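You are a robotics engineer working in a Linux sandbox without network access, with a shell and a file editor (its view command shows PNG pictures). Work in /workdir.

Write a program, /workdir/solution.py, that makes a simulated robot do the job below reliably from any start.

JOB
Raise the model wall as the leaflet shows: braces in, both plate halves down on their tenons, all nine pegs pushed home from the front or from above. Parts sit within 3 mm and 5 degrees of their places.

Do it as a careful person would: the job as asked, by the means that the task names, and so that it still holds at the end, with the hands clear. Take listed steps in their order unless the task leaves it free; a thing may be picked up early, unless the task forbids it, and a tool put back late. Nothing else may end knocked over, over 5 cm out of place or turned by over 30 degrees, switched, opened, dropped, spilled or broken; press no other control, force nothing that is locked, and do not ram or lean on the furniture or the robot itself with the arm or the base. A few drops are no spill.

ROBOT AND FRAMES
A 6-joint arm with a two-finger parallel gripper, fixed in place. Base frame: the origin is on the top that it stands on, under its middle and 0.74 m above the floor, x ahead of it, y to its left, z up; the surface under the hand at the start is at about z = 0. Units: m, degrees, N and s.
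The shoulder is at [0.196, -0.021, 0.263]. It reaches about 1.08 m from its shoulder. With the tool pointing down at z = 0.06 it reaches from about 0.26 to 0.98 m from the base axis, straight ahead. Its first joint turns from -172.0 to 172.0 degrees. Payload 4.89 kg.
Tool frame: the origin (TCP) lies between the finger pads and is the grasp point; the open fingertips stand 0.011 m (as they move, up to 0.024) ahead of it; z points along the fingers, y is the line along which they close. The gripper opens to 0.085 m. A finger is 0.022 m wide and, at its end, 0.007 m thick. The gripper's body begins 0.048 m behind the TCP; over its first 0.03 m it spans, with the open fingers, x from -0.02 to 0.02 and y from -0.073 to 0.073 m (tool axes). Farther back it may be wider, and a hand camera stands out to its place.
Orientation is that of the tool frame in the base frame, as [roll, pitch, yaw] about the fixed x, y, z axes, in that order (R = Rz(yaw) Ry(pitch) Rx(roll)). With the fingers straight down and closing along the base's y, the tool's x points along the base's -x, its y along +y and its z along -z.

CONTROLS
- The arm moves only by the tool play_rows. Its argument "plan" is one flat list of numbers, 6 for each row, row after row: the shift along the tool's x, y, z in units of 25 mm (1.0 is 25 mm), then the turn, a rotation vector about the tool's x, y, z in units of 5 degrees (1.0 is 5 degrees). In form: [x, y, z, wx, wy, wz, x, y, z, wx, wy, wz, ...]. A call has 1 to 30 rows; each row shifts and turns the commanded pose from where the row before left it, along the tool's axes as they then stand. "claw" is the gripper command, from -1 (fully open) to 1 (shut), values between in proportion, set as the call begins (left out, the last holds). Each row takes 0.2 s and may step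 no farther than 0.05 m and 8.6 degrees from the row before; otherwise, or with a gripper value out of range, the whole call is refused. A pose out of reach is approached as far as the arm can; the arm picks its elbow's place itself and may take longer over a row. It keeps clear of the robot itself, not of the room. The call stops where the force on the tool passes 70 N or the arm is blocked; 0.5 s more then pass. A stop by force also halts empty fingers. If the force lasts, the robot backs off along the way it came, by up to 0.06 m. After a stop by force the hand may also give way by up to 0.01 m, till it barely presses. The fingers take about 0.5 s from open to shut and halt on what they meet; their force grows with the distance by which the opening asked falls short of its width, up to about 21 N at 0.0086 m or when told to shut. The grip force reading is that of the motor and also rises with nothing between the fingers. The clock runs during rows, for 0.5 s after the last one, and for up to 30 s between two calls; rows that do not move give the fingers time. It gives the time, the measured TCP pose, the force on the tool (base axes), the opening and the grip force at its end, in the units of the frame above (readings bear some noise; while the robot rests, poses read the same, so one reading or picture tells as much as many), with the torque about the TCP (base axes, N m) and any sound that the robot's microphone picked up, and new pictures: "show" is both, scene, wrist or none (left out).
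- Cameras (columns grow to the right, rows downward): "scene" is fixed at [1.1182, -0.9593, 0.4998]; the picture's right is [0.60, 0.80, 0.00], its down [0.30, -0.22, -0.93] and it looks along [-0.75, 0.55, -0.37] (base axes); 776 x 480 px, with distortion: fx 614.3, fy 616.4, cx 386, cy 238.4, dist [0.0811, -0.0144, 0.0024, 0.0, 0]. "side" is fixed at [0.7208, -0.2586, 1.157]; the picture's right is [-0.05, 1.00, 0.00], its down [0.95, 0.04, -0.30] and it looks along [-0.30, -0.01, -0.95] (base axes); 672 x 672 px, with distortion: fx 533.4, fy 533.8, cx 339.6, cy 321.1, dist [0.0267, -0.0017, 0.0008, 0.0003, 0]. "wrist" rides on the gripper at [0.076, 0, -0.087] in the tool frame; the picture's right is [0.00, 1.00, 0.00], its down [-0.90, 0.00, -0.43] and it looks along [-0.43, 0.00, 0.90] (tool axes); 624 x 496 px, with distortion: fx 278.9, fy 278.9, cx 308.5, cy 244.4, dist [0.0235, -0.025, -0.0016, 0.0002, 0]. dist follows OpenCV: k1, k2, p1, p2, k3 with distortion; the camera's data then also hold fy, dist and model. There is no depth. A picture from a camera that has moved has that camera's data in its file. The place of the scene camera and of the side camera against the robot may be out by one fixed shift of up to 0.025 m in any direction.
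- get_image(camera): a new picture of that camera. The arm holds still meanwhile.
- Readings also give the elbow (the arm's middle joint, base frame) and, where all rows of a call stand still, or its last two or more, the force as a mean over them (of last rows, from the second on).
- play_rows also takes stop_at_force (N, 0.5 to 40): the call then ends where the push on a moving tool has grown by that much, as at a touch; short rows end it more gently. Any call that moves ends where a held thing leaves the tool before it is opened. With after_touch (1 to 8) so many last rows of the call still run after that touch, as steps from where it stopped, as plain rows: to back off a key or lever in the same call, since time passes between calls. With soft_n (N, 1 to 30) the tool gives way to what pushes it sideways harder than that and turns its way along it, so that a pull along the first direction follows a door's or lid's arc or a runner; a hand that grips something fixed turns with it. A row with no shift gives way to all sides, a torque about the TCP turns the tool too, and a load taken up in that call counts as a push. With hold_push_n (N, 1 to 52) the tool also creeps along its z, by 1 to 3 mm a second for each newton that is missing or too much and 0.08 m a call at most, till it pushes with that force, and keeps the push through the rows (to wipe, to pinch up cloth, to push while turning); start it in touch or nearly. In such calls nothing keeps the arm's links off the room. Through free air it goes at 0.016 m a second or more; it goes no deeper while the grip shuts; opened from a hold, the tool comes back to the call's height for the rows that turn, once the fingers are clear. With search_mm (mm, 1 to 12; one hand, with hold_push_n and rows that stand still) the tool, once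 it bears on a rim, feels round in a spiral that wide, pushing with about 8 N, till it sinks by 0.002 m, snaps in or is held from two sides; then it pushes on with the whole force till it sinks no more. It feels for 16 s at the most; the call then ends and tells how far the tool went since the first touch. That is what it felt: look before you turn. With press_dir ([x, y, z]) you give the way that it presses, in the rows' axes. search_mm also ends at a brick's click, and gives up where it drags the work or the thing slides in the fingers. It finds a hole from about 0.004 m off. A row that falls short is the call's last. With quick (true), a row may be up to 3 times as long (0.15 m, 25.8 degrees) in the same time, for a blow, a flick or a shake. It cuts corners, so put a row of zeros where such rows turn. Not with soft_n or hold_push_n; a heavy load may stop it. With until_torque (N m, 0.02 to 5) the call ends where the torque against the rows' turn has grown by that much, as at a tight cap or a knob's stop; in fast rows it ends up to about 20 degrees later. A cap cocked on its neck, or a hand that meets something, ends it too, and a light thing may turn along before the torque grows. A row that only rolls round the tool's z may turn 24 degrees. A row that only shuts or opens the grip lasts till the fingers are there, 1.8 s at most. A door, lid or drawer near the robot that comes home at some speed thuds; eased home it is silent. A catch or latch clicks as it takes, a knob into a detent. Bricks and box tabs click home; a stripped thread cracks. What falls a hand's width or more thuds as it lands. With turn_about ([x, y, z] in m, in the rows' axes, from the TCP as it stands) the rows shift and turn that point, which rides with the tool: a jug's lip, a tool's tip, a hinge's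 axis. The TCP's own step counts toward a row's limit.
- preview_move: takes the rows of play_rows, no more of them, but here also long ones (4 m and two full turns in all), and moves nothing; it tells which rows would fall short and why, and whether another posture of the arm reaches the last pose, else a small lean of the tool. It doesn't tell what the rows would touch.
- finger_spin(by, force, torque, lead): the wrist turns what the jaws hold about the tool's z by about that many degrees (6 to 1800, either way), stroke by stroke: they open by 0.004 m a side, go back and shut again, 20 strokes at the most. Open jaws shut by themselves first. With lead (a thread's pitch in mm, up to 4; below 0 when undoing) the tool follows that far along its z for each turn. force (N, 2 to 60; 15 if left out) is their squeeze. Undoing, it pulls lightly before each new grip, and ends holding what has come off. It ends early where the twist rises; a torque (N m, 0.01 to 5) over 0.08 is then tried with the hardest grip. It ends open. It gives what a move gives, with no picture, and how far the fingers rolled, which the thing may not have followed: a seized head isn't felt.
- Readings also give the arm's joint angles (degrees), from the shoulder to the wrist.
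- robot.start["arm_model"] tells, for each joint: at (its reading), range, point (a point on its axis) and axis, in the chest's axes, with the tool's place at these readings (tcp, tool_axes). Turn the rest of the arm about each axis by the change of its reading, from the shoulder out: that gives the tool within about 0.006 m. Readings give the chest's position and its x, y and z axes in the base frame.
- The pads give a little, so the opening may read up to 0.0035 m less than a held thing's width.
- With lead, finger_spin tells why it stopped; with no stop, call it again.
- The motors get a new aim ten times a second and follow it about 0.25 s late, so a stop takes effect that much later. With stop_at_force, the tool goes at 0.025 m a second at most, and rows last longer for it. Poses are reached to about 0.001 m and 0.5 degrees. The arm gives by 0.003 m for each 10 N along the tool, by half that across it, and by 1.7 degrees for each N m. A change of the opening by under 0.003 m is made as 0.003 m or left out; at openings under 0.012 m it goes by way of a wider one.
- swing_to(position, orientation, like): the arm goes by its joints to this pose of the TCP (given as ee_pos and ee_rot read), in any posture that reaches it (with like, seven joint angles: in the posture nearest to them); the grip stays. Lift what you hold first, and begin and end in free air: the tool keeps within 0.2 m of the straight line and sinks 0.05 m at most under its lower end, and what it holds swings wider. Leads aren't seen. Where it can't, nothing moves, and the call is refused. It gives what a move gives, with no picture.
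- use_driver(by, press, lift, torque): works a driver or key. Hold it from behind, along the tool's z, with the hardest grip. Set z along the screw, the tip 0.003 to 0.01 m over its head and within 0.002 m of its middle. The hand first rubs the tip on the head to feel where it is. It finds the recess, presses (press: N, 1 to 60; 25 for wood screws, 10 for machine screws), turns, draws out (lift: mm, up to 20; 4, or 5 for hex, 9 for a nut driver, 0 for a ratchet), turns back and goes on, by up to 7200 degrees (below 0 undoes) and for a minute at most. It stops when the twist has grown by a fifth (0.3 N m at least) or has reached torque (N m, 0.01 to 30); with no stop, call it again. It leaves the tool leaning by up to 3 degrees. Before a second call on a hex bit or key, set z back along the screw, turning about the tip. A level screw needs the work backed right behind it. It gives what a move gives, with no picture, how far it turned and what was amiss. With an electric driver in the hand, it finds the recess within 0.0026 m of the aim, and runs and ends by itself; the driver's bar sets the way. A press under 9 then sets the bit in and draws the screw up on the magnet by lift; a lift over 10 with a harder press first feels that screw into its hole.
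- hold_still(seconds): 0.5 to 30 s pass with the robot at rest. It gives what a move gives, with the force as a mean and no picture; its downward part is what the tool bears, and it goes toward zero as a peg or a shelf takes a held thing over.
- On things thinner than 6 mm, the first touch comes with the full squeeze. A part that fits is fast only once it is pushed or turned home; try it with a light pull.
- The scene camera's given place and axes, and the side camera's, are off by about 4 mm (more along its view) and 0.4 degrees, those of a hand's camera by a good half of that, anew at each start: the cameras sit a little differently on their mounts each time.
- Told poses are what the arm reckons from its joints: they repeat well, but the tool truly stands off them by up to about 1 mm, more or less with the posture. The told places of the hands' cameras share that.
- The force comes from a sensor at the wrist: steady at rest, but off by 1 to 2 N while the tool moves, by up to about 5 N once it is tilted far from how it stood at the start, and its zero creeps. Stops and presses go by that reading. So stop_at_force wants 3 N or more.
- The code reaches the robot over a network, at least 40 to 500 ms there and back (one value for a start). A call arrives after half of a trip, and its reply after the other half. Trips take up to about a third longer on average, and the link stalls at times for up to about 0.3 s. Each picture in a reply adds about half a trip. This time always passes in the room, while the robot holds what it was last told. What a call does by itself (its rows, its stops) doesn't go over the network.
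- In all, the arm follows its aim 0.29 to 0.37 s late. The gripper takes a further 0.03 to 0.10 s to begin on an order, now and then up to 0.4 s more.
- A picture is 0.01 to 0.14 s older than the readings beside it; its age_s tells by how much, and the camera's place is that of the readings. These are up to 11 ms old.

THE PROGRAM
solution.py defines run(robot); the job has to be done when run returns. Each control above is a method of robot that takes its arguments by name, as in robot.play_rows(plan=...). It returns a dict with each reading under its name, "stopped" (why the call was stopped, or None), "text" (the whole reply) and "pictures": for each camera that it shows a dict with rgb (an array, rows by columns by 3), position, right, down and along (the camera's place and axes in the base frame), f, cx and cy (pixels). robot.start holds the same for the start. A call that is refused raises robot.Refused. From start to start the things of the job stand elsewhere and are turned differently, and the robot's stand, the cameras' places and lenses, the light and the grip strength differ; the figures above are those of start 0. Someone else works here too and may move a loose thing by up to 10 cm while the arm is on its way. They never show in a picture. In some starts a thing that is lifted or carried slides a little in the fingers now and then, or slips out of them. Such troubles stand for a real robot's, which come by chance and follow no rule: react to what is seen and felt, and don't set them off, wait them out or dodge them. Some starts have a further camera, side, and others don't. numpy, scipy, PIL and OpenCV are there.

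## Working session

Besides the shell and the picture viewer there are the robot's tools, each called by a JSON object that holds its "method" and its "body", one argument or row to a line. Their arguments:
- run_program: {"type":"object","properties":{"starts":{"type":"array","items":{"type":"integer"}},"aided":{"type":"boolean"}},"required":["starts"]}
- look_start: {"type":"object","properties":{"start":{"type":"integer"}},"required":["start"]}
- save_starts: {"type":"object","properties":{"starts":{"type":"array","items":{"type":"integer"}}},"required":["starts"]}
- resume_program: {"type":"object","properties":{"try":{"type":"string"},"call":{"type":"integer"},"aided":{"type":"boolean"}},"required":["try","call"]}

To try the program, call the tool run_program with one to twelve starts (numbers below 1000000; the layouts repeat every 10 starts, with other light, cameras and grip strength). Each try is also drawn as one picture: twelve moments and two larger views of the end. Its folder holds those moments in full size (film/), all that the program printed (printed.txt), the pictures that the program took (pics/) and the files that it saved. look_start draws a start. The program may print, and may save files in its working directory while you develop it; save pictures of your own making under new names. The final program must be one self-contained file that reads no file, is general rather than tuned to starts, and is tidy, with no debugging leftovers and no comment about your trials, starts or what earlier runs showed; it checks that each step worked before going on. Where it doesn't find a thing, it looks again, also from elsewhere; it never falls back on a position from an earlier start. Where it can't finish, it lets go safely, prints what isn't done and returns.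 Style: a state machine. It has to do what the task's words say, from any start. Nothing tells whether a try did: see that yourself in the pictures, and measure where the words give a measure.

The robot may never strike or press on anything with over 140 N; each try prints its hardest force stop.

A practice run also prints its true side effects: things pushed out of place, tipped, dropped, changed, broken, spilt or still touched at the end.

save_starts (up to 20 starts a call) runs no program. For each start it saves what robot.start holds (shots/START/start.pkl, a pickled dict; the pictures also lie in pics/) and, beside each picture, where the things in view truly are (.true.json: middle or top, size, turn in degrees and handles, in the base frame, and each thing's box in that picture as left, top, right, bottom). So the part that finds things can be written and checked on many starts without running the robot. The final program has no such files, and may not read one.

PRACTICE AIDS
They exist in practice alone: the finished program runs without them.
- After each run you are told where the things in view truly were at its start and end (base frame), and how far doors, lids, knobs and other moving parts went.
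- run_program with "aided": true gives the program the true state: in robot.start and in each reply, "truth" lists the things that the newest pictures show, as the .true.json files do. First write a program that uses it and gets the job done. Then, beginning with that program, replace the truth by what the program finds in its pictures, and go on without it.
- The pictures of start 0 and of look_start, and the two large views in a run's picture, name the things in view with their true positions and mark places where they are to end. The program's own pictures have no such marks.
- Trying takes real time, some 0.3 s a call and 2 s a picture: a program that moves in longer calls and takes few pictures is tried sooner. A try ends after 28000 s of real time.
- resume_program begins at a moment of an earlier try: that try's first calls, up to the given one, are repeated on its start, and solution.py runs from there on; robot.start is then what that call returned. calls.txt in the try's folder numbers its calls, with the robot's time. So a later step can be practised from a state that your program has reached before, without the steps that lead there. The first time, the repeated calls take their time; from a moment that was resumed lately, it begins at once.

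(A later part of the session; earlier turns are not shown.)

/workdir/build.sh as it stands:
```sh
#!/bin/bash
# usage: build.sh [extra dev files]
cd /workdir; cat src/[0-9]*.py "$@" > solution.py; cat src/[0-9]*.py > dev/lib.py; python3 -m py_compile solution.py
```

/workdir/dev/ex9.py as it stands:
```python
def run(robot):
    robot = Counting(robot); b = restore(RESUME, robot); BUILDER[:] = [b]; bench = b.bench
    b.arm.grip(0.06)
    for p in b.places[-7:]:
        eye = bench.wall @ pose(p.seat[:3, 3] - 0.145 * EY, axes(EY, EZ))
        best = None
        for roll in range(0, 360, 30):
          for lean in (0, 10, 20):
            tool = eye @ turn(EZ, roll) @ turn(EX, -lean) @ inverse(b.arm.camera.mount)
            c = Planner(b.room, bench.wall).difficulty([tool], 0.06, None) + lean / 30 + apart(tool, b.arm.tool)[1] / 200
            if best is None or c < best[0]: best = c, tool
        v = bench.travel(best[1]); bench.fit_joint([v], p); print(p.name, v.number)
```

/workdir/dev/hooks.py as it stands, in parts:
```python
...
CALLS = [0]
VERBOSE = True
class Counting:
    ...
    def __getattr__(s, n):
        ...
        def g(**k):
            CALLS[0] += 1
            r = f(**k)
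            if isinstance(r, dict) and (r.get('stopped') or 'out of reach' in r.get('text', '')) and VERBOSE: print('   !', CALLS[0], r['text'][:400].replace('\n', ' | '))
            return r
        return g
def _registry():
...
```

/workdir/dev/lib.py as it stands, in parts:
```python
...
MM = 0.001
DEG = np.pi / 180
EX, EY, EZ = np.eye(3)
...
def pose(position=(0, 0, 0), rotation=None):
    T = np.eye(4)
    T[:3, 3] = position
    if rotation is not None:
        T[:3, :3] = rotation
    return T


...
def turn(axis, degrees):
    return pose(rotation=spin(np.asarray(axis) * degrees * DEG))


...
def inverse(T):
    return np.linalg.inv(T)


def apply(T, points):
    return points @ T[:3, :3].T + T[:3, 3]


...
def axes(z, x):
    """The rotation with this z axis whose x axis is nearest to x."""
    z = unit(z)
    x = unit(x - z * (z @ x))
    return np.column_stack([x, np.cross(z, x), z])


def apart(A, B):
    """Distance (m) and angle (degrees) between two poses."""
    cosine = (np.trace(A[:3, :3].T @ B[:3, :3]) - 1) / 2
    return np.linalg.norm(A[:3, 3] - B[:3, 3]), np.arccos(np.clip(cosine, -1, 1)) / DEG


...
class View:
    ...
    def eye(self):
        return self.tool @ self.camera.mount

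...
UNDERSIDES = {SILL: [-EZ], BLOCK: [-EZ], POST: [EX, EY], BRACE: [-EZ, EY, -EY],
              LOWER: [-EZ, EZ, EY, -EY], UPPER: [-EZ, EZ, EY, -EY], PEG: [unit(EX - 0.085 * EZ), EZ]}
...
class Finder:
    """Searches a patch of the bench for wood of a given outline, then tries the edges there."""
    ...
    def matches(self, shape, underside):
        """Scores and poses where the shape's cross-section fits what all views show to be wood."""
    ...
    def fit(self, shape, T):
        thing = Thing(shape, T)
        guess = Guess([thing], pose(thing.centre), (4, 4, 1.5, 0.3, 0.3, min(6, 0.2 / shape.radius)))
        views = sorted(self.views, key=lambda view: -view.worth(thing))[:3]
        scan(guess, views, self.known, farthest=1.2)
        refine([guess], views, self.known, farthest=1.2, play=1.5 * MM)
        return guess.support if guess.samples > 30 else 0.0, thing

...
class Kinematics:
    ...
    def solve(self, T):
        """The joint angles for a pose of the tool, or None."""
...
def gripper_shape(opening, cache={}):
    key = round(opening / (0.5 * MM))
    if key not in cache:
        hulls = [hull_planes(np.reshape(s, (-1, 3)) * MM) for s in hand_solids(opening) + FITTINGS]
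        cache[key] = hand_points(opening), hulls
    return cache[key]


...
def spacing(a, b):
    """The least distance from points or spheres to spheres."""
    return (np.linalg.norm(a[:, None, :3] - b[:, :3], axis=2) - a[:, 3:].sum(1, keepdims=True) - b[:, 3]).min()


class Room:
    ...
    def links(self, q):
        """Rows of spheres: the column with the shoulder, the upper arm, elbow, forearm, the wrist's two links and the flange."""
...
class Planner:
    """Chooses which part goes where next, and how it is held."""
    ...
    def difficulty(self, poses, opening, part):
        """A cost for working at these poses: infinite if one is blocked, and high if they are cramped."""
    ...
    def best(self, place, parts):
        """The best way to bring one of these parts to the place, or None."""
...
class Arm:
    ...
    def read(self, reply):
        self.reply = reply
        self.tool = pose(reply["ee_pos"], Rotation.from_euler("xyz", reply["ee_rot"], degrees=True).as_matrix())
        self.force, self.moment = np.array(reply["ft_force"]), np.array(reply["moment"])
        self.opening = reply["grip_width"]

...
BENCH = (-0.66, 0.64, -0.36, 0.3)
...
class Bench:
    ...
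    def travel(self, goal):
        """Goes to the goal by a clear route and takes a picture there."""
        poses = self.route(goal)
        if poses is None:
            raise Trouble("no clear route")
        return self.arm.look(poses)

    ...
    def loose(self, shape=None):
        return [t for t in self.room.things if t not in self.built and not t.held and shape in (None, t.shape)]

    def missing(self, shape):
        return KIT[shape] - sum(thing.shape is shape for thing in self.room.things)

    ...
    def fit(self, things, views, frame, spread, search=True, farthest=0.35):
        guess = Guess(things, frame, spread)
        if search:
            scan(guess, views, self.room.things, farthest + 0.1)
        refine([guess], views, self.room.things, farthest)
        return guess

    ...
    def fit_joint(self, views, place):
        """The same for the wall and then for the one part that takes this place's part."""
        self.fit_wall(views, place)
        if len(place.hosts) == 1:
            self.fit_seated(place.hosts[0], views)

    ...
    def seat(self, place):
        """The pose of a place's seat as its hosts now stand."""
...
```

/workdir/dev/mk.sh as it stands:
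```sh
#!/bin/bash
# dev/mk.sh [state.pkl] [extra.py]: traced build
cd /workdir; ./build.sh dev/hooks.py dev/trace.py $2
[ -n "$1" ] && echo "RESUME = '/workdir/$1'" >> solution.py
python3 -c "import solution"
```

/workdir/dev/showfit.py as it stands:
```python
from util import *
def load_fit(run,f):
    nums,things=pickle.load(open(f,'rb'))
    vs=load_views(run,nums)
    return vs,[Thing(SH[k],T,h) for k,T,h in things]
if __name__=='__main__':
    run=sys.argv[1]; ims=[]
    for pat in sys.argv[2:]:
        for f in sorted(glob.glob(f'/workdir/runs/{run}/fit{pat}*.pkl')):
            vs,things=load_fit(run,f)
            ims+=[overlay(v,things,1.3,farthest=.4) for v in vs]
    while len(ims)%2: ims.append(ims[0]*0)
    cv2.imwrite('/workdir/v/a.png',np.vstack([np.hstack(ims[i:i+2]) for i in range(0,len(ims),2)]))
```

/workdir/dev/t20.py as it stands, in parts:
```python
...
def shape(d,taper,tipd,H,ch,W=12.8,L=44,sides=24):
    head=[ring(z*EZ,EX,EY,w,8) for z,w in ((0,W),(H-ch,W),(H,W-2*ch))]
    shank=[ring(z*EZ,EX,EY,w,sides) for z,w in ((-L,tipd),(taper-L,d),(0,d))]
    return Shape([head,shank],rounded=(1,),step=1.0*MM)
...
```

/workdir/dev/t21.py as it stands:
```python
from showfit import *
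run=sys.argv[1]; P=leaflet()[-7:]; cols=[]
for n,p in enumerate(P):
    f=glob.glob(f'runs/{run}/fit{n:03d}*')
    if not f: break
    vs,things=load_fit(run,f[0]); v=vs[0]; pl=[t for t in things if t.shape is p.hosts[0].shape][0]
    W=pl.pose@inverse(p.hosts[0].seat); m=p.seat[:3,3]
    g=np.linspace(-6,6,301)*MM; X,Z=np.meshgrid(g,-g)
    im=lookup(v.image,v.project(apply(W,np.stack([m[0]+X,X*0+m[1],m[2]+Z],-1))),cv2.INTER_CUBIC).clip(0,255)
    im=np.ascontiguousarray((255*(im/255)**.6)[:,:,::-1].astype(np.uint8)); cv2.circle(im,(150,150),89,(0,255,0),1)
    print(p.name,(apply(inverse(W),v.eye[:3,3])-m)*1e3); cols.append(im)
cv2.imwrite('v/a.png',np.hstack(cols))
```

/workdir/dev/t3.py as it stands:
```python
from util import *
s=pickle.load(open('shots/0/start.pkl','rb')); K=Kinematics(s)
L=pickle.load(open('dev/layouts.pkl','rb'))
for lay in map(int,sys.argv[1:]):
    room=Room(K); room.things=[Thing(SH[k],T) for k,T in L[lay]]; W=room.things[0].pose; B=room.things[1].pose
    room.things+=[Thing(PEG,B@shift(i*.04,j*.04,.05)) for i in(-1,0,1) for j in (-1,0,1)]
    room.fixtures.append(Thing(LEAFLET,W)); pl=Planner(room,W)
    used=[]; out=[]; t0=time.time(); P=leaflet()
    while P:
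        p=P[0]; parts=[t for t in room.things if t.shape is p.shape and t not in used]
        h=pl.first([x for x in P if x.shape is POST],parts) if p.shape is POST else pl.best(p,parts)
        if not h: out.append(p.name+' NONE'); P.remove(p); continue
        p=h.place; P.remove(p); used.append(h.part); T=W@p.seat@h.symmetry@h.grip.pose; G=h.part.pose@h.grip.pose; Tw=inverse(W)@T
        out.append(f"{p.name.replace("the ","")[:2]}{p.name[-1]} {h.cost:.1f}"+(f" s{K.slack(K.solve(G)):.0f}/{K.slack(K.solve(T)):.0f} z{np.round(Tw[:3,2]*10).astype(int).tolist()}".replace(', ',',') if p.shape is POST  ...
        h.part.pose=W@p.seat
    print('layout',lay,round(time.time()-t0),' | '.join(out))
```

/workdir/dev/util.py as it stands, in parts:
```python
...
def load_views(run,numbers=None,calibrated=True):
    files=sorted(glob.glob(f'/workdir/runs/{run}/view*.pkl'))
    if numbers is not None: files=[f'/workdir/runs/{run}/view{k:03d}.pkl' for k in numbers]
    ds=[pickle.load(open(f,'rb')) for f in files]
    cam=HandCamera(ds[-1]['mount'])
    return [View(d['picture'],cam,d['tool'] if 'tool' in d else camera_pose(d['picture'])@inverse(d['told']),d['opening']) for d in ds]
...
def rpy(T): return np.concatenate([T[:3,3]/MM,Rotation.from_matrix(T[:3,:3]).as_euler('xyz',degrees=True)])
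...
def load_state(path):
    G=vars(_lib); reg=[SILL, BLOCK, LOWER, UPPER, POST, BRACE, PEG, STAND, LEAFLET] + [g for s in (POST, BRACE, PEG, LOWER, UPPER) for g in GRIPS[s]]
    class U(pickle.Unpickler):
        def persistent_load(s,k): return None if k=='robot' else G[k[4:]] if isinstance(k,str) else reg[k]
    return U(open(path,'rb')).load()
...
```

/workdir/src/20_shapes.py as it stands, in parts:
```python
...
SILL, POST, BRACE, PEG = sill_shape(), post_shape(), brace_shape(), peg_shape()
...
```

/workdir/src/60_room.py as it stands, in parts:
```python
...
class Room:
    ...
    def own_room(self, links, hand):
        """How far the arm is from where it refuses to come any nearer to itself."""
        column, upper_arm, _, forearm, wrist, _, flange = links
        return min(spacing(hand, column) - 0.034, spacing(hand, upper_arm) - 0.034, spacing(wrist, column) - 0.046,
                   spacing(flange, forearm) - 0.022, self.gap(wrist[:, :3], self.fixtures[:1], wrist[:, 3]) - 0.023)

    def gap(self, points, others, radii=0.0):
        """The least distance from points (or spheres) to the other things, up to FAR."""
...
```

View /workdir/v/a.png

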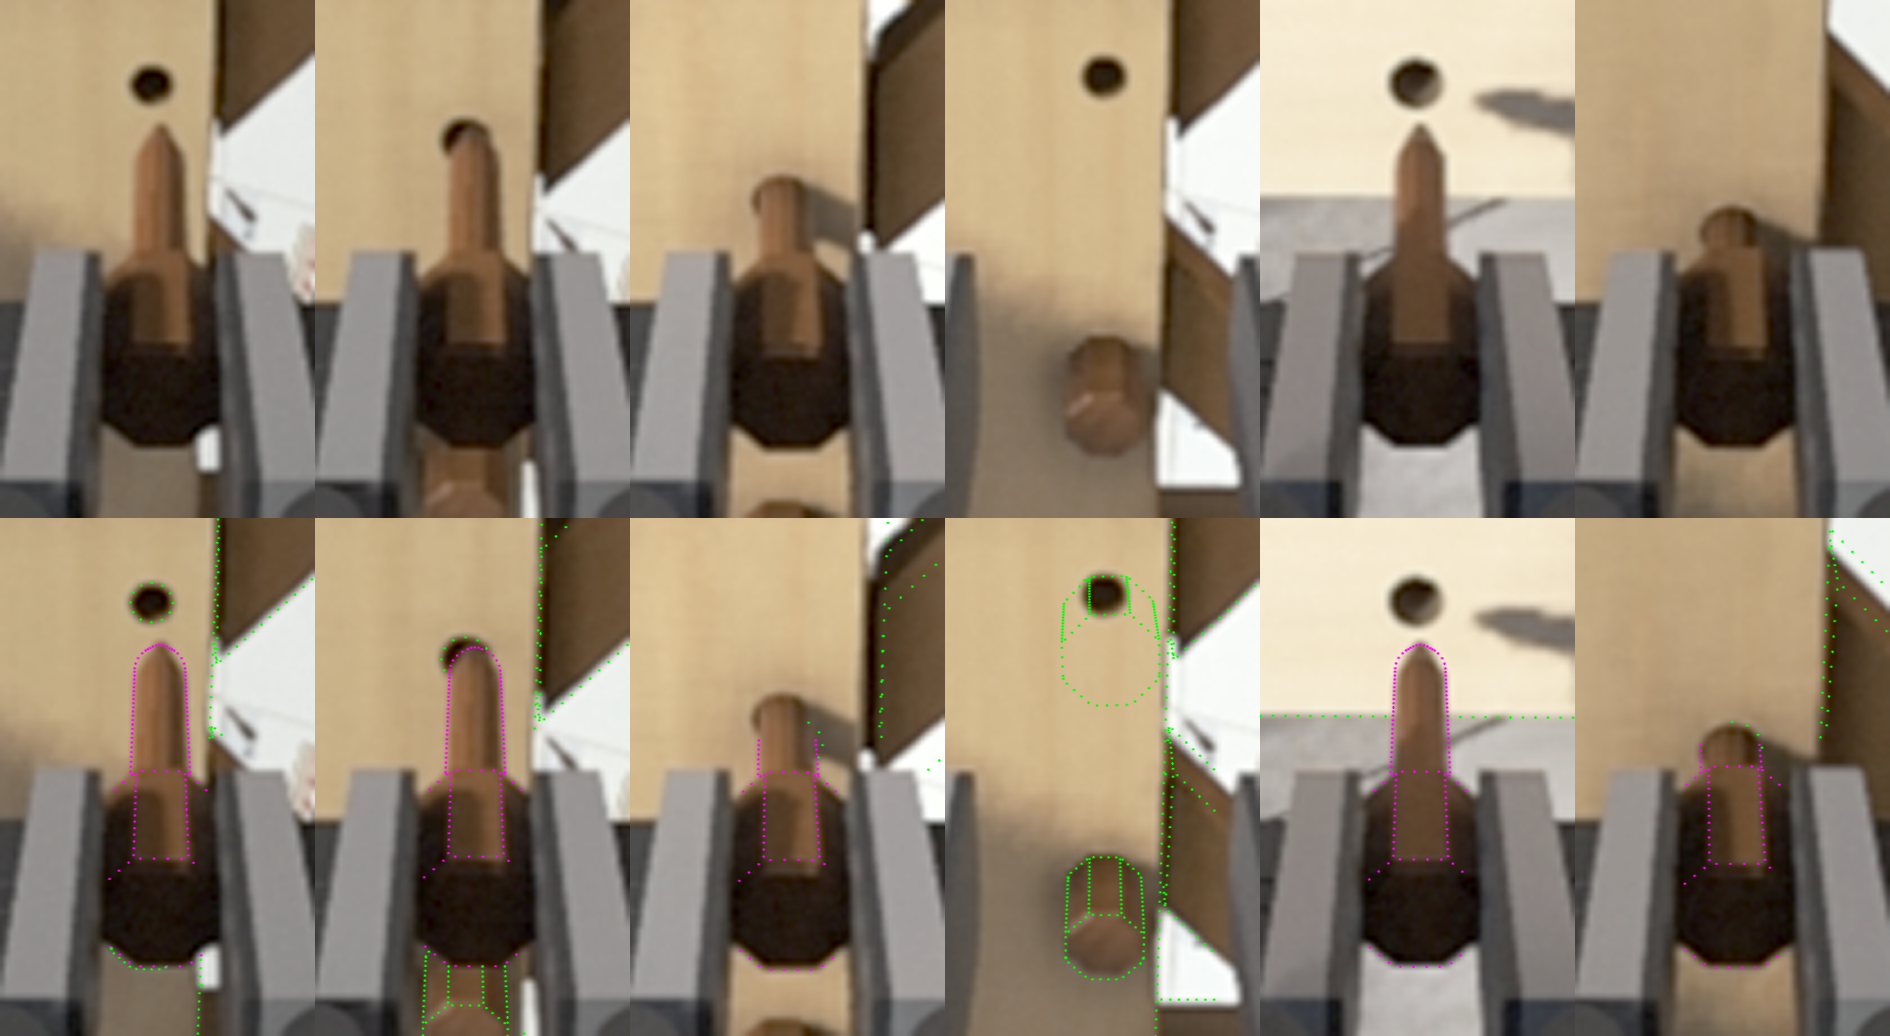

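```bash
cd /workdir && export OMP_NUM_THREADS=1 && python3 - <<'E'
s=open('dev/hooks.py').read()
s=s.replace("""            return r
        return g""","""            if n == 'preview_move' and r.get('would fall short') and VERBOSE: print('   ? preview', CALLS[0], r['text'][:300].replace('\\n', ' | '))
            return r
        return g""")
open('dev/hooks.py','w').write(s)
s=open('dev/ex9.py').read()
s=s.replace("        v = bench.travel(best[1]); bench.fit_joint([v], p); print(p.name, v.number)","""        print(best[0], b.arm.kinematics.solve(best[1]) / DEG)
        try: v = bench.travel(best[1]); bench.fit_joint([v], p); print(p.name, v.number)
        except Trouble as e: print(e)""").replace("p.seat[:3, 3] - 0.145 * EY","p.seat[:3, 3] - 0.15 * EY").replace("range(0, 360, 30)","range(0, 360, 15)").replace("apart(tool, b.arm.tool)[1] / 200","apart(tool, b.arm.tool)[1] / 2000")
open('dev/ex9.py','w').write(s)
E
dev/mk.sh runs/025_start24/state0299.pkl dev/ex9.py
```

```text
(no output)
```

{"method": "resume_program", "body": {
  "try": "runs/025_start24",
  "call": 299
}}

```text
start 24: the program ran to its end; ended at 558 s after 15 calls; force stops 0; side effects: none; picture: runs/027_start24/film.png
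truly, at the start (base frame, m): model post middle [0.678, 0.052, 0.02], turned 139.0 degrees; model post middle [0.598, 0.002, 0.02], turned 138.0 degrees; model post middle [0.527, 0.225, 0.02], turned 155.0 degrees; knee brace middle [0.458, 0.126, 0.009], turned 133.0 degrees; knee brace middle [0.332, 0.291, 0.009], turned 152.0 degrees; knee brace middle [0.362, 0.365, 0.009], turned 129.0 degrees; knee brace middle [0.218, 0.462, 0.009], turned 98.0 degrees; lower plate half middle [0.687, -0.157, 0.024], turned 43.0 degrees; upper plate half middle [0.736, -0.27, 0.024], turned -150.0 degrees; headed peg middle [0.156, 0.322, 0.037], turned 107.0 degrees; headed peg middle [0.118, 0.31, 0.037], turned 107.0 degrees; headed peg middle [0.08, 0.298, 0.037], turned 107.0 degrees; headed peg middle [0.144, 0.36, 0.037], turned 107.0 degrees; headed peg middle [0.106, 0.348, 0.037], turned 107.0 degrees; headed peg middle [0.068, 0.336, 0.037], turned 107.0 degrees; headed peg middle [0.132, 0.399, 0.037], turned 107.0 degrees
truly, at the end (base frame, m): model post middle [0.562, -0.109, 0.114], turned -45.0 degrees; model post middle [0.41, 0.042, 0.114], turned -45.0 degrees; model post middle [0.244, 0.209, 0.114], turned 135.0 degrees; knee brace middle [0.278, 0.175, 0.161], turned -46.0 degrees; knee brace middle [0.375, 0.076, 0.161], turned -44.0 degrees; knee brace middle [0.529, -0.075, 0.161], turned -45.0 degrees; knee brace middle [0.443, 0.009, 0.161], turned -45.0 degrees; lower plate half middle [0.48, -0.027, 0.212], turned 135.0 degrees; upper plate half middle [0.332, 0.119, 0.212], turned 134.0 degrees; headed peg middle [0.156, 0.322, 0.037], turned 107.0 degrees; headed peg middle [0.118, 0.31, 0.037], turned 107.0 degrees; headed peg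 middle [0.08, 0.298, 0.037], turned 107.0 degrees; headed peg middle [0.144, 0.36, 0.037], turned 107.0 degrees; headed peg middle [0.106, 0.348, 0.037], turned 107.0 degrees; headed peg middle [0.068, 0.336, 0.037], turned 107.0 degrees; headed peg middle [0.132, 0.399, 0.037], turned 107.0 degrees
0.04580534285662917 [ -1.88  75.13  50.04  -2.84 137.26  13.45]
    fit wall v[0] [-0.8 -1.7 -0.1 -0.1 -0.   0.4] s0.34 n519 
the wall doesn't look as it should
0.00010501312780501724 [  3.19  68.79  64.23   8.04 133.19   9.17]
    fit wall v[1] [ 0.8  0.2  0.  -0.1  0.1  0.1] s0.79 n686 
    fit lower v[1] [-0.  -0.1 -0.  -0.1  0.  -0.1] s0.96 n357 [ 0.  -0.2  0.  -0.1  0.  -0.1]
peg 4 1
6.973849141924331e-05 [  7.14  65.63  71.47  14.08 129.91   6.22]
    fit wall v[2] [ 0.7  0.8 -0.1 -0.3  0.1  0.2] s0.78 n1060 
    fit lower v[2] [ 0.1 -0.4  0.1 -0.1 -0.  -0.1] s0.92 n380 [ 0.1 -0.6  0.1 -0.1  0.  -0.1]
peg 5 2
6.973849141924331e-05 [ 13.6   62.27  79.32  21.15 124.42   1.96]
    fit wall v[3] [ 0.4  0.6 -0.2 -0.2  0.   0.2] s0.70 n1027 
    fit lower v[3] [-0.5  0.7  0.5  1.   0.   0.2] s0.86 n241 [-0.5  1.1  0.4  1.   0.   0.2]
peg 6 3
0.00010501312780501724 [ 20.86  60.14  84.38  26.24 118.08  -2.21]
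    fit wall v[4] [ 0.6  0.2  0.1 -0.  -0.  -0. ] s0.72 n883 
    fit upper v[4] [ 0.5  1.   0.1  0.2 -0.1 -0.8] s0.97 n286 [ 0.5  3.3 -0.1  0.2 -0.1 -0.8]
peg 7 4
0.00010501312780501724 [ 28.26  59.13  86.73  29.17 111.51  -5.97]
    fit wall v[5] [ 0.6  0.3 -0.4 -0.2  0.  -0.2] s0.79 n893 
    fit upper v[5] [ 0.4  0.4  0.3  0.1 -0.  -0.8] s0.97 n355 [ 0.4  2.6  0.3  0.1  0.  -0.8]
peg 8 5
0.0001239115002084007 [ 36.54  59.04  86.75  30.26 104.08  -9.79]
    fit wall v[6] [ 0.5  0.7  0.1 -0.3 -0.1 -0.4] s0.80 n558 
    fit upper v[6] [ 0.6 -0.2 -0.  -0.1  0.1 -0.6] s0.96 n269 [ 0.6  1.5  0.3 -0.1  0.1 -0.6]
peg 9 6
```

```bash
cd /workdir && export OMP_NUM_THREADS=1 && python3 dev/t21.py 027_start24 && cp v/a.png v/b.png && python3 dev/showfit.py 027_start24 000 002 && python3 -c "
import cv2,numpy as np
a=cv2.imread('v/a.png');b=cv2.imread('v/b.png');b=cv2.resize(b,(a.shape[1],int(b.shape[0]*a.shape[1]/b.shape[1])));cv2.imwrite('v/a.png',np.vstack([b,a]))"
```

```text
peg 3 [  -0.779 -148.653   -0.125]
peg 4 [  -1.17  -150.15    -0.678]
peg 5 [  -0.475 -150.738   -1.018]
peg 6 [  -1.414 -151.769    2.641]
peg 7 [   1.423 -152.136    0.28 ]
peg 8 [   2.251 -151.017   -0.763]
peg 9 [   1.594 -148.794   -1.258]
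```

View /workdir/v/a.png

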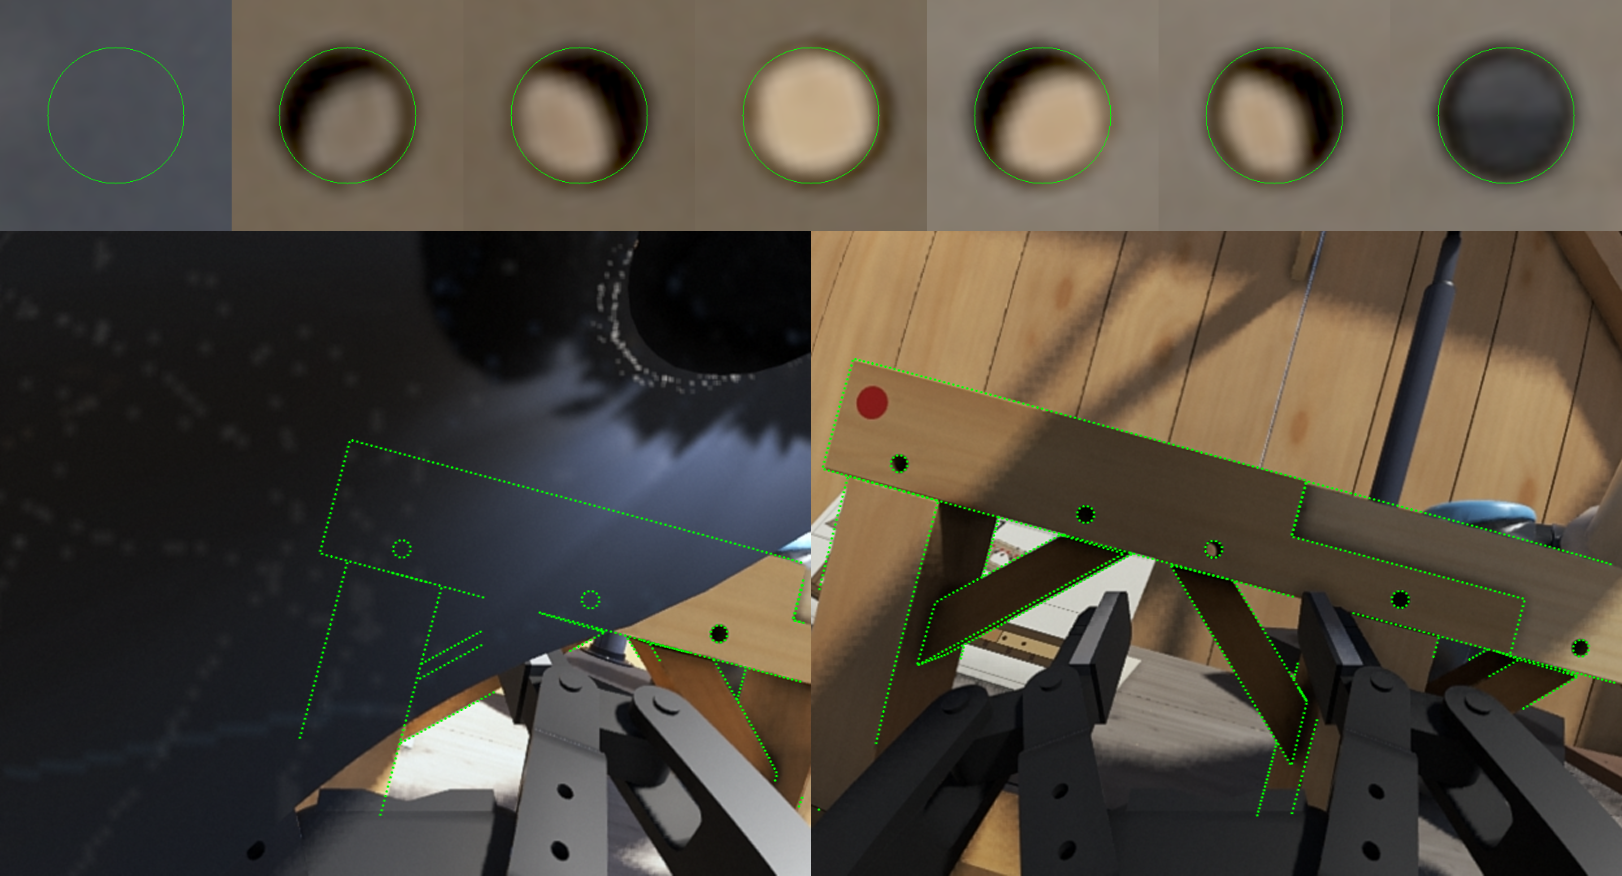

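```bash
cd /workdir && export OMP_NUM_THREADS=1 && cat > dev/t22.py <<'E'
from showfit import *
b=load_state('runs/025_start24/state0299.pkl'); room=b.room; K=room.kinematics
def d(tool):
    L=room.links(K.solve(tool)); h=apply(tool,gripper_shape(.06)[0]); eye=(tool@b.arm.camera.mount)[:3,3]
    return [round(spacing(h,L[k])*1e3) for k in (3,4,5)], round(spacing(np.linspace(eye,apply(tool,np.array([0,0,.05])),6),np.vstack(L[2:5]))*1e3)
for v in load_views('027_start24'): print(d(v.tool),K.solve(v.tool)/DEG)
p=b.places[-7]; eye=b.bench.wall@pose(p.seat[:3,3]-.145*EY,axes(EY,EZ)); best=None
for roll in range(0,360,30):
    for lean in (0,10,20):
        tool=eye@turn(EZ,roll)@turn(EX,-lean)@inverse(b.arm.camera.mount)
        c=Planner(room,b.bench.wall).difficulty([tool],.06,None)+lean/30+apart(tool,b.arm.tool)[1]/200
        if best is None or c<best[0]: best=c,tool
print('refused',d(best[1]),K.solve(best[1])/DEG)
print(sorted((d(v.tool)[0][0],d(v.tool)[1],v0) for v0,v in enumerate(load_views('025_start24')))[:8])
print(sorted((d(v.tool)[0][0],d(v.tool)[1],v0) for v0,v in enumerate(load_views('023_start24')))[:8])
vs=load_views('025_start24',[28,29,30,31,32]); ims=[v.image[:,:,::-1].astype(np.uint8) for v in vs]; ims.append(ims[0]*0)
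cv2.imwrite('v/a.png',np.vstack([np.hstack(ims[:3]),np.hstack(ims[3:])]))
E
python3 dev/t22.py; grep -n "slipped" -B2 runs/025_start24/printed.txt | cut -c1-300
```

```text
([-29, 26, 51], -9) [ -1.825  75.09   50.029  -2.76  137.416  13.284]
([-18, 31, 51], 9) [  3.208  68.735  64.267   8.173 133.262   9.02 ]
([-6, 34, 51], 21) [  7.228  65.54   71.498  14.196 129.921   6.028]
([11, 40, 51], 38) [ 13.646  62.19   79.299  21.195 124.551   1.814]
([27, 48, 51], 54) [ 20.903  60.073  84.432  26.373 118.213  -2.333]
([38, 55, 51], 68) [ 28.236  59.19   86.642  29.196 111.439  -5.758]
([48, 63, 51], 81) [ 36.41   58.968  86.921  30.417 104.003  -9.571]
refused ([-7, 34, 51], 2) [ -4.165  77.686  44.755  -3.841 133.012  26.737]
[(-8, 18, 43), (-4, 23, 44), (-4, 23, 48), (-2, 25, 46), (-1, 26, 47), (2, 31, 45), (24, 61, 8), (40, 143, 53)]
[(8, 48, 37), (12, 52, 36), (12, 53, 38), (14, 54, 39), (24, 104, 20), (30, 108, 21), (37, 105, 19), (40, 82, 2)]
99-carry [peg 2] call 358 t 640
100-   ! 360 t: 643.6 | ee_pos: [0.3101, 0.2992, 0.2458] | ee_rot: [179.2, 0.3, -91.5] | ft_force: [0.2, -0.5, 1.2] | moment: [0.06, 0.03, -0.02] | grip_width: 0.0 | gripper_force: 17.5 | joint angles: [29.6, -10.0, 0.0, 129.4, 118.9, 89.3, -58.9] | elbow: [-0.0079, -0.03, 0.6822] | joints allow a t
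101:Setback in carry: the part slipped out of the fingers
```

View /workdir/v/a.png

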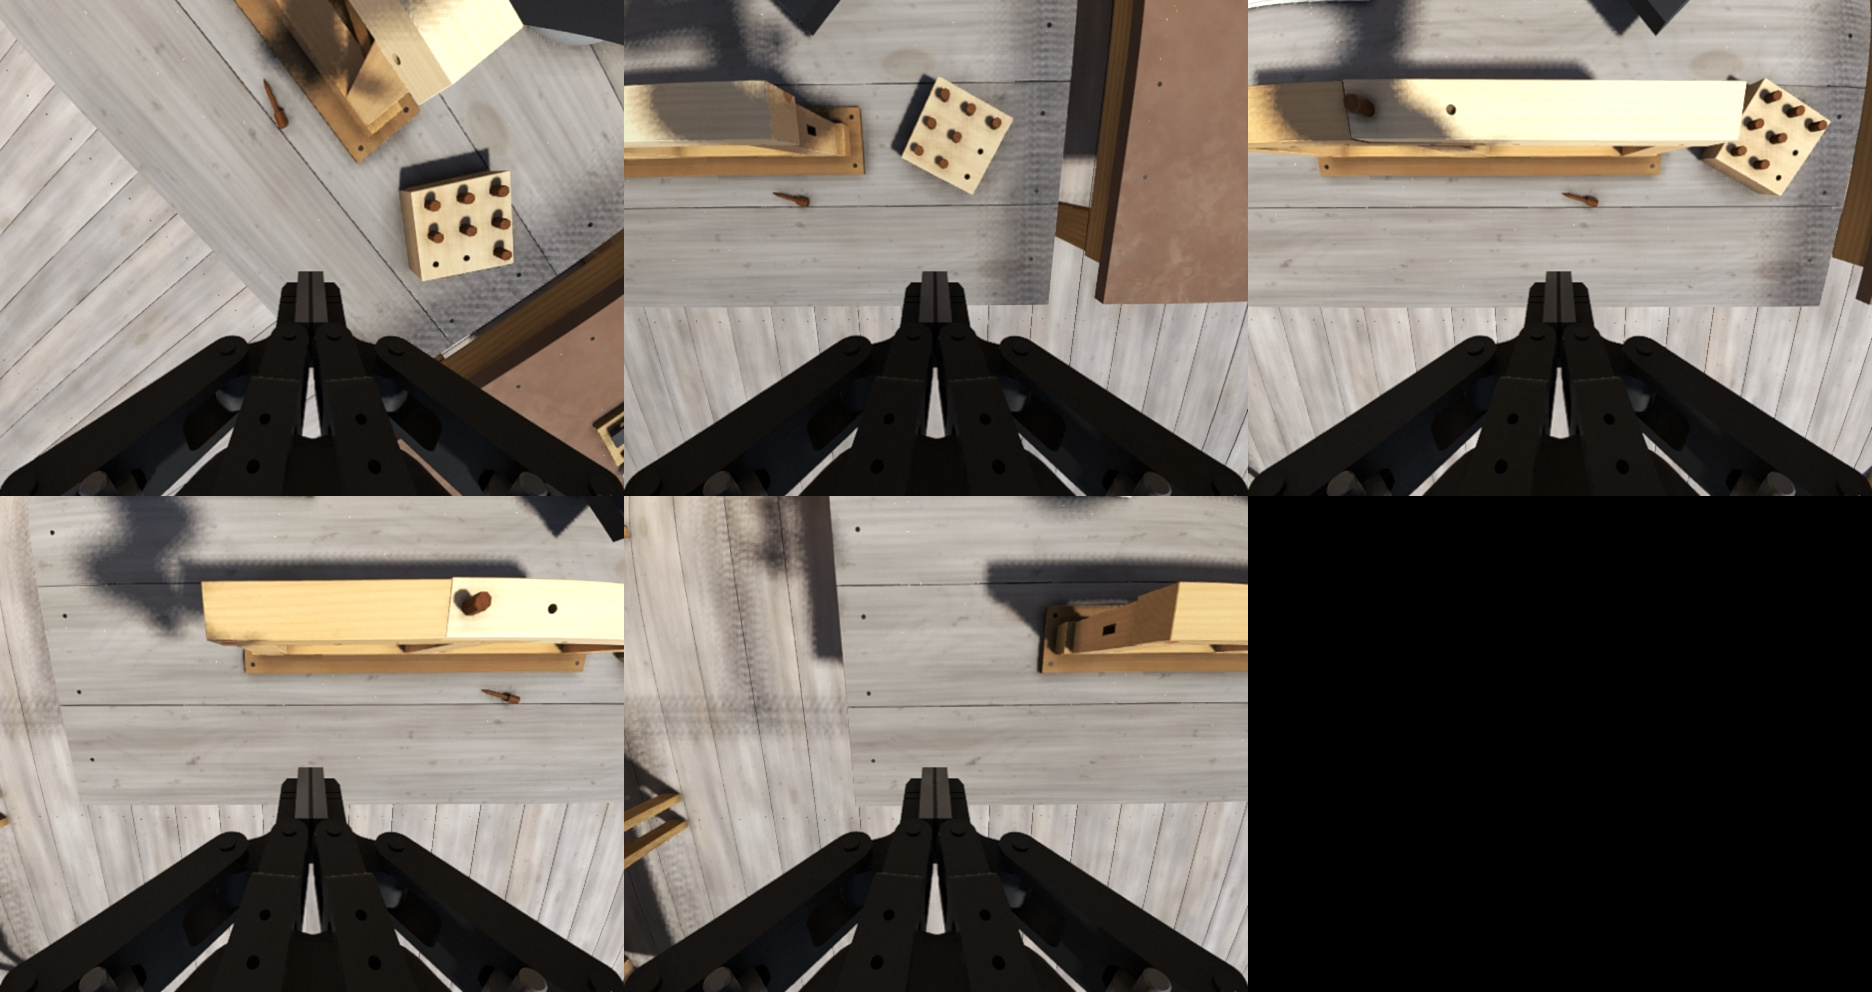

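```bash
cd /workdir && export OMP_NUM_THREADS=1 && python3 - <<'E'
s=open('src/60_room.py').read()
s=s.replace('''                   spacing(flange, forearm) - 0.022, self.gap(''','''                   spacing(hand, forearm) - 0.012, spacing(flange, forearm) - 0.022,
                   self.gap(''')
open('src/60_room.py','w').write(s)
E
./build.sh; cat > dev/t23.py <<'E'
from showfit import *
b=load_state('runs/025_start24/state0370.pkl'); room=b.room
print(b.bench.missing(PEG),[rpy(inverse(b.bench.wall)@t.pose) for t in b.bench.loose(PEG) if t not in b.bench.stocked])
for nums in ([28],[29,30,31,32]):
    vs=load_views('025_start24',nums); t0=time.time()
    f=Finder(vs,room.things,b.bench.wall,BENCH,1.5*MM)
    for side in UNDERSIDES[PEG]:
        for sc,T in f.matches(PEG,side)[:4]:
            su,t=f.fit(PEG,T); print(round(sc,2),rpy(inverse(b.bench.wall)@T),round(su,2),rpy(inverse(b.bench.wall)@t.pose))
    print(time.time()-t0)
E
python3 dev/t23.py; timeout 500 python3 dev/t3.py 0 1 4 5
```

```text
0 [array([169.671, -91.969,   6.08 ,   0.62 ,  84.693, -16.632])]
0.53 [625.152 -86.433   6.477  -0.     85.142 -78.412] 0.77 [615.126 -85.143   5.445  -1.951  85.205 -95.79 ]
0.49 [614.652 143.067   6.477  -0.     85.142 -78.412] 0.41 [607.722 143.249   5.603  -0.764  85.202 -83.992]
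0.48 [622.285 -46.14    6.477  -0.     85.142 -84.412] 0.67 [611.234 -46.797   4.612  -0.516  85.138 -88.605]
0.48 [613.595 158.702   6.477  -0.     85.142  89.588] 0.56 [609.465 162.936   6.203   0.686  85.234 101.7  ]
0.54 [594.  159.   17.5 180.    0.  114. ] 0.48 [588.85  163.379  17.378 179.986   0.041 108.612]
0.54 [ 594.   159.    17.5 -180.     0.  -156. ] 0.48 [ 588.85   163.379   17.378 -179.959    0.014 -161.388]
0.53 [594.  159.   17.5 180.    0.   24. ] 0.48 [588.85  163.379  17.378 179.959  -0.014  18.612]
0.53 [594.  159.   17.5 180.    0.  -66. ] 0.48 [ 588.85   163.379   17.378 -179.986   -0.041  -71.388]
2.121398687362671
0.66 [ 614.975 -118.88     6.477   -0.      85.142   83.588] 0.39 [ 606.708 -114.523    6.185    0.555   85.194   88.786]
0.64 [ 614.785 -140.64     6.477   -0.      85.142  -84.412] 0.43 [ 606.119 -143.301    5.904   -0.256   85.21   -88.749]
0.52 [ 614.785 -125.64     6.477   -0.      85.142  -84.412] 0.42 [ 606.346 -122.688    5.345   -0.578   85.152  -86.72 ]
0.49 [ 625.263 -153.875    6.477   -0.      85.142  -48.412] 0.23 [ 622.471 -156.729    6.885   -0.033   85.1    -47.463]
0.65 [ 604.5 -102.    17.5  180.     0.   114. ] 0.33 [ 607.394 -101.294   17.475 -179.816    0.104  125.462]
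0.65 [ 604.5 -102.    17.5 -180.     0.  -156. ] 0.33 [ 607.394 -101.294   17.475 -179.896   -0.184 -144.539]
0.65 [ 604.5 -102.    17.5  180.     0.    24. ] 0.33 [ 607.394 -101.294   17.475  179.896    0.184   35.461]
0.65 [ 604.5 -102.    17.5  180.     0.   -66. ] 0.33 [ 607.394 -101.294   17.475  179.816   -0.104  -54.538]
2.4133987426757812
layout 0 11 rit 1.7 s24/8 z[7,0,-7] | mit 4.0 s30/2 z[7,0,-7] | let 1.7 s31/23 z[-6,0,-8] | br1 0.9 | br2 0.9 | br3 1.0 | br4 1.4 | lof 0.0 | upf 0.3 | pe1 1.2 | pe2 1.2 | pe3 1.3 | pe4 1.3 | pe5 1.5 | pe6 1.5 | pe7 2.0 | pe8 2.0 | pe9 2.3
layout 1 14 rit 0.5 s32/15 z[7,0,-7] | let 1.0 s32/26 z[-7,0,-7] | mit 2.6 s35/8 z[6,0,-8] | br1 0.8 | br2 0.8 | br3 0.9 | br4 0.9 | lof 0.0 | upf 0.2 | pe1 0.8 | pe2 0.8 | pe3 1.1 | pe4 1.0 | pe5 1.2 | pe6 1.2 | pe7 1.2 | pe8 1.4 | pe9 2.0
layout 4 13 let 0.7 s27/23 z[-7,0,-7] | mit 1.9 s32/10 z[-9,0,-5] | rit 0.5 s32/18 z[7,0,-7] | br1 0.7 | br2 0.8 | br3 0.9 | br4 1.3 | lof 0.0 | upf 0.2 | pe1 0.6 | pe2 0.6 | pe3 0.8 | pe4 0.7 | pe5 0.8 | pe6 0.8 | pe7 0.8 | pe8 0.9 | pe9 1.2
layout 5 11 rit 0.2 s31/28 z[-7,0,-7] | let 0.7 s36/13 z[-7,0,-7] | mit 1.8 s33/6 z[-8,0,-6] | br1 0.5 | br2 0.7 | br3 0.8 | br4 0.9 | lof 0.0 | upf 0.2 | pe1 0.7 | pe2 0.8 | pe3 0.7 | pe4 0.8 | pe5 0.8 | pe6 0.8 | pe7 1.0 | pe8 1.2 | pe9 1.2
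```

```bash
cd /workdir; wc -l src/*.py dev/*.py; cat build.sh dev/mk.sh
```

```text
    85 src/10_geometry.py
   174 src/20_shapes.py
    43 src/30_hand.py
   277 src/40_vision.py
    99 src/45_finder.py
    74 src/50_kinematics.py
   148 src/60_room.py
   181 src/65_plan.py
   102 src/70_arm.py
   213 src/80_bench.py
   250 src/90_builder.py
    37 dev/base.py
    15 dev/ex1.py
    31 dev/ex2.py
    26 dev/ex3.py
    24 dev/ex4.py
     9 dev/ex5.py
    14 dev/ex6.py
   111 dev/ex7.py
    14 dev/ex8.py
    14 dev/ex9.py
    19 dev/geo.py
    49 dev/hooks.py
  1646 dev/lib.py
    19 dev/m1.py
    15 dev/m2.py
    17 dev/m3.py
    27 dev/m4.py
    15 dev/m5.py
   183 dev/meas.py
    11 dev/mont.py
    13 dev/showfit.py
    13 dev/t1.py
    20 dev/t10.py
    20 dev/t11.py
    19 dev/t12.py
    22 dev/t13.py
    13 dev/t14.py
    27 dev/t15.py
    14 dev/t16.py
    10 dev/t17.py
    16 dev/t18.py
     9 dev/t19.py
    19 dev/t2.py
    28 dev/t20.py
    12 dev/t21.py
    17 dev/t22.py
    10 dev/t23.py
    16 dev/t3.py
     9 dev/t4.py
    16 dev/t5.py
    13 dev/t6.py
    12 dev/t7.py
    14 dev/t8.py
    11 dev/t9.py
    54 dev/trace.py
    57 dev/util.py
    10 dev/zoom.py
  4436 total
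#!/bin/bash
# usage: build.sh [extra dev files]
cd /workdir; cat src/[0-9]*.py "$@" > solution.py; cat src/[0-9]*.py > dev/lib.py; python3 -m py_compile solution.py
#!/bin/bash
# dev/mk.sh [state.pkl] [extra.py]: traced build
cd /workdir; ./build.sh dev/hooks.py dev/trace.py $2
[ -n "$1" ] && echo "RESUME = '/workdir/$1'" >> solution.py
python3 -c "import solution"
```

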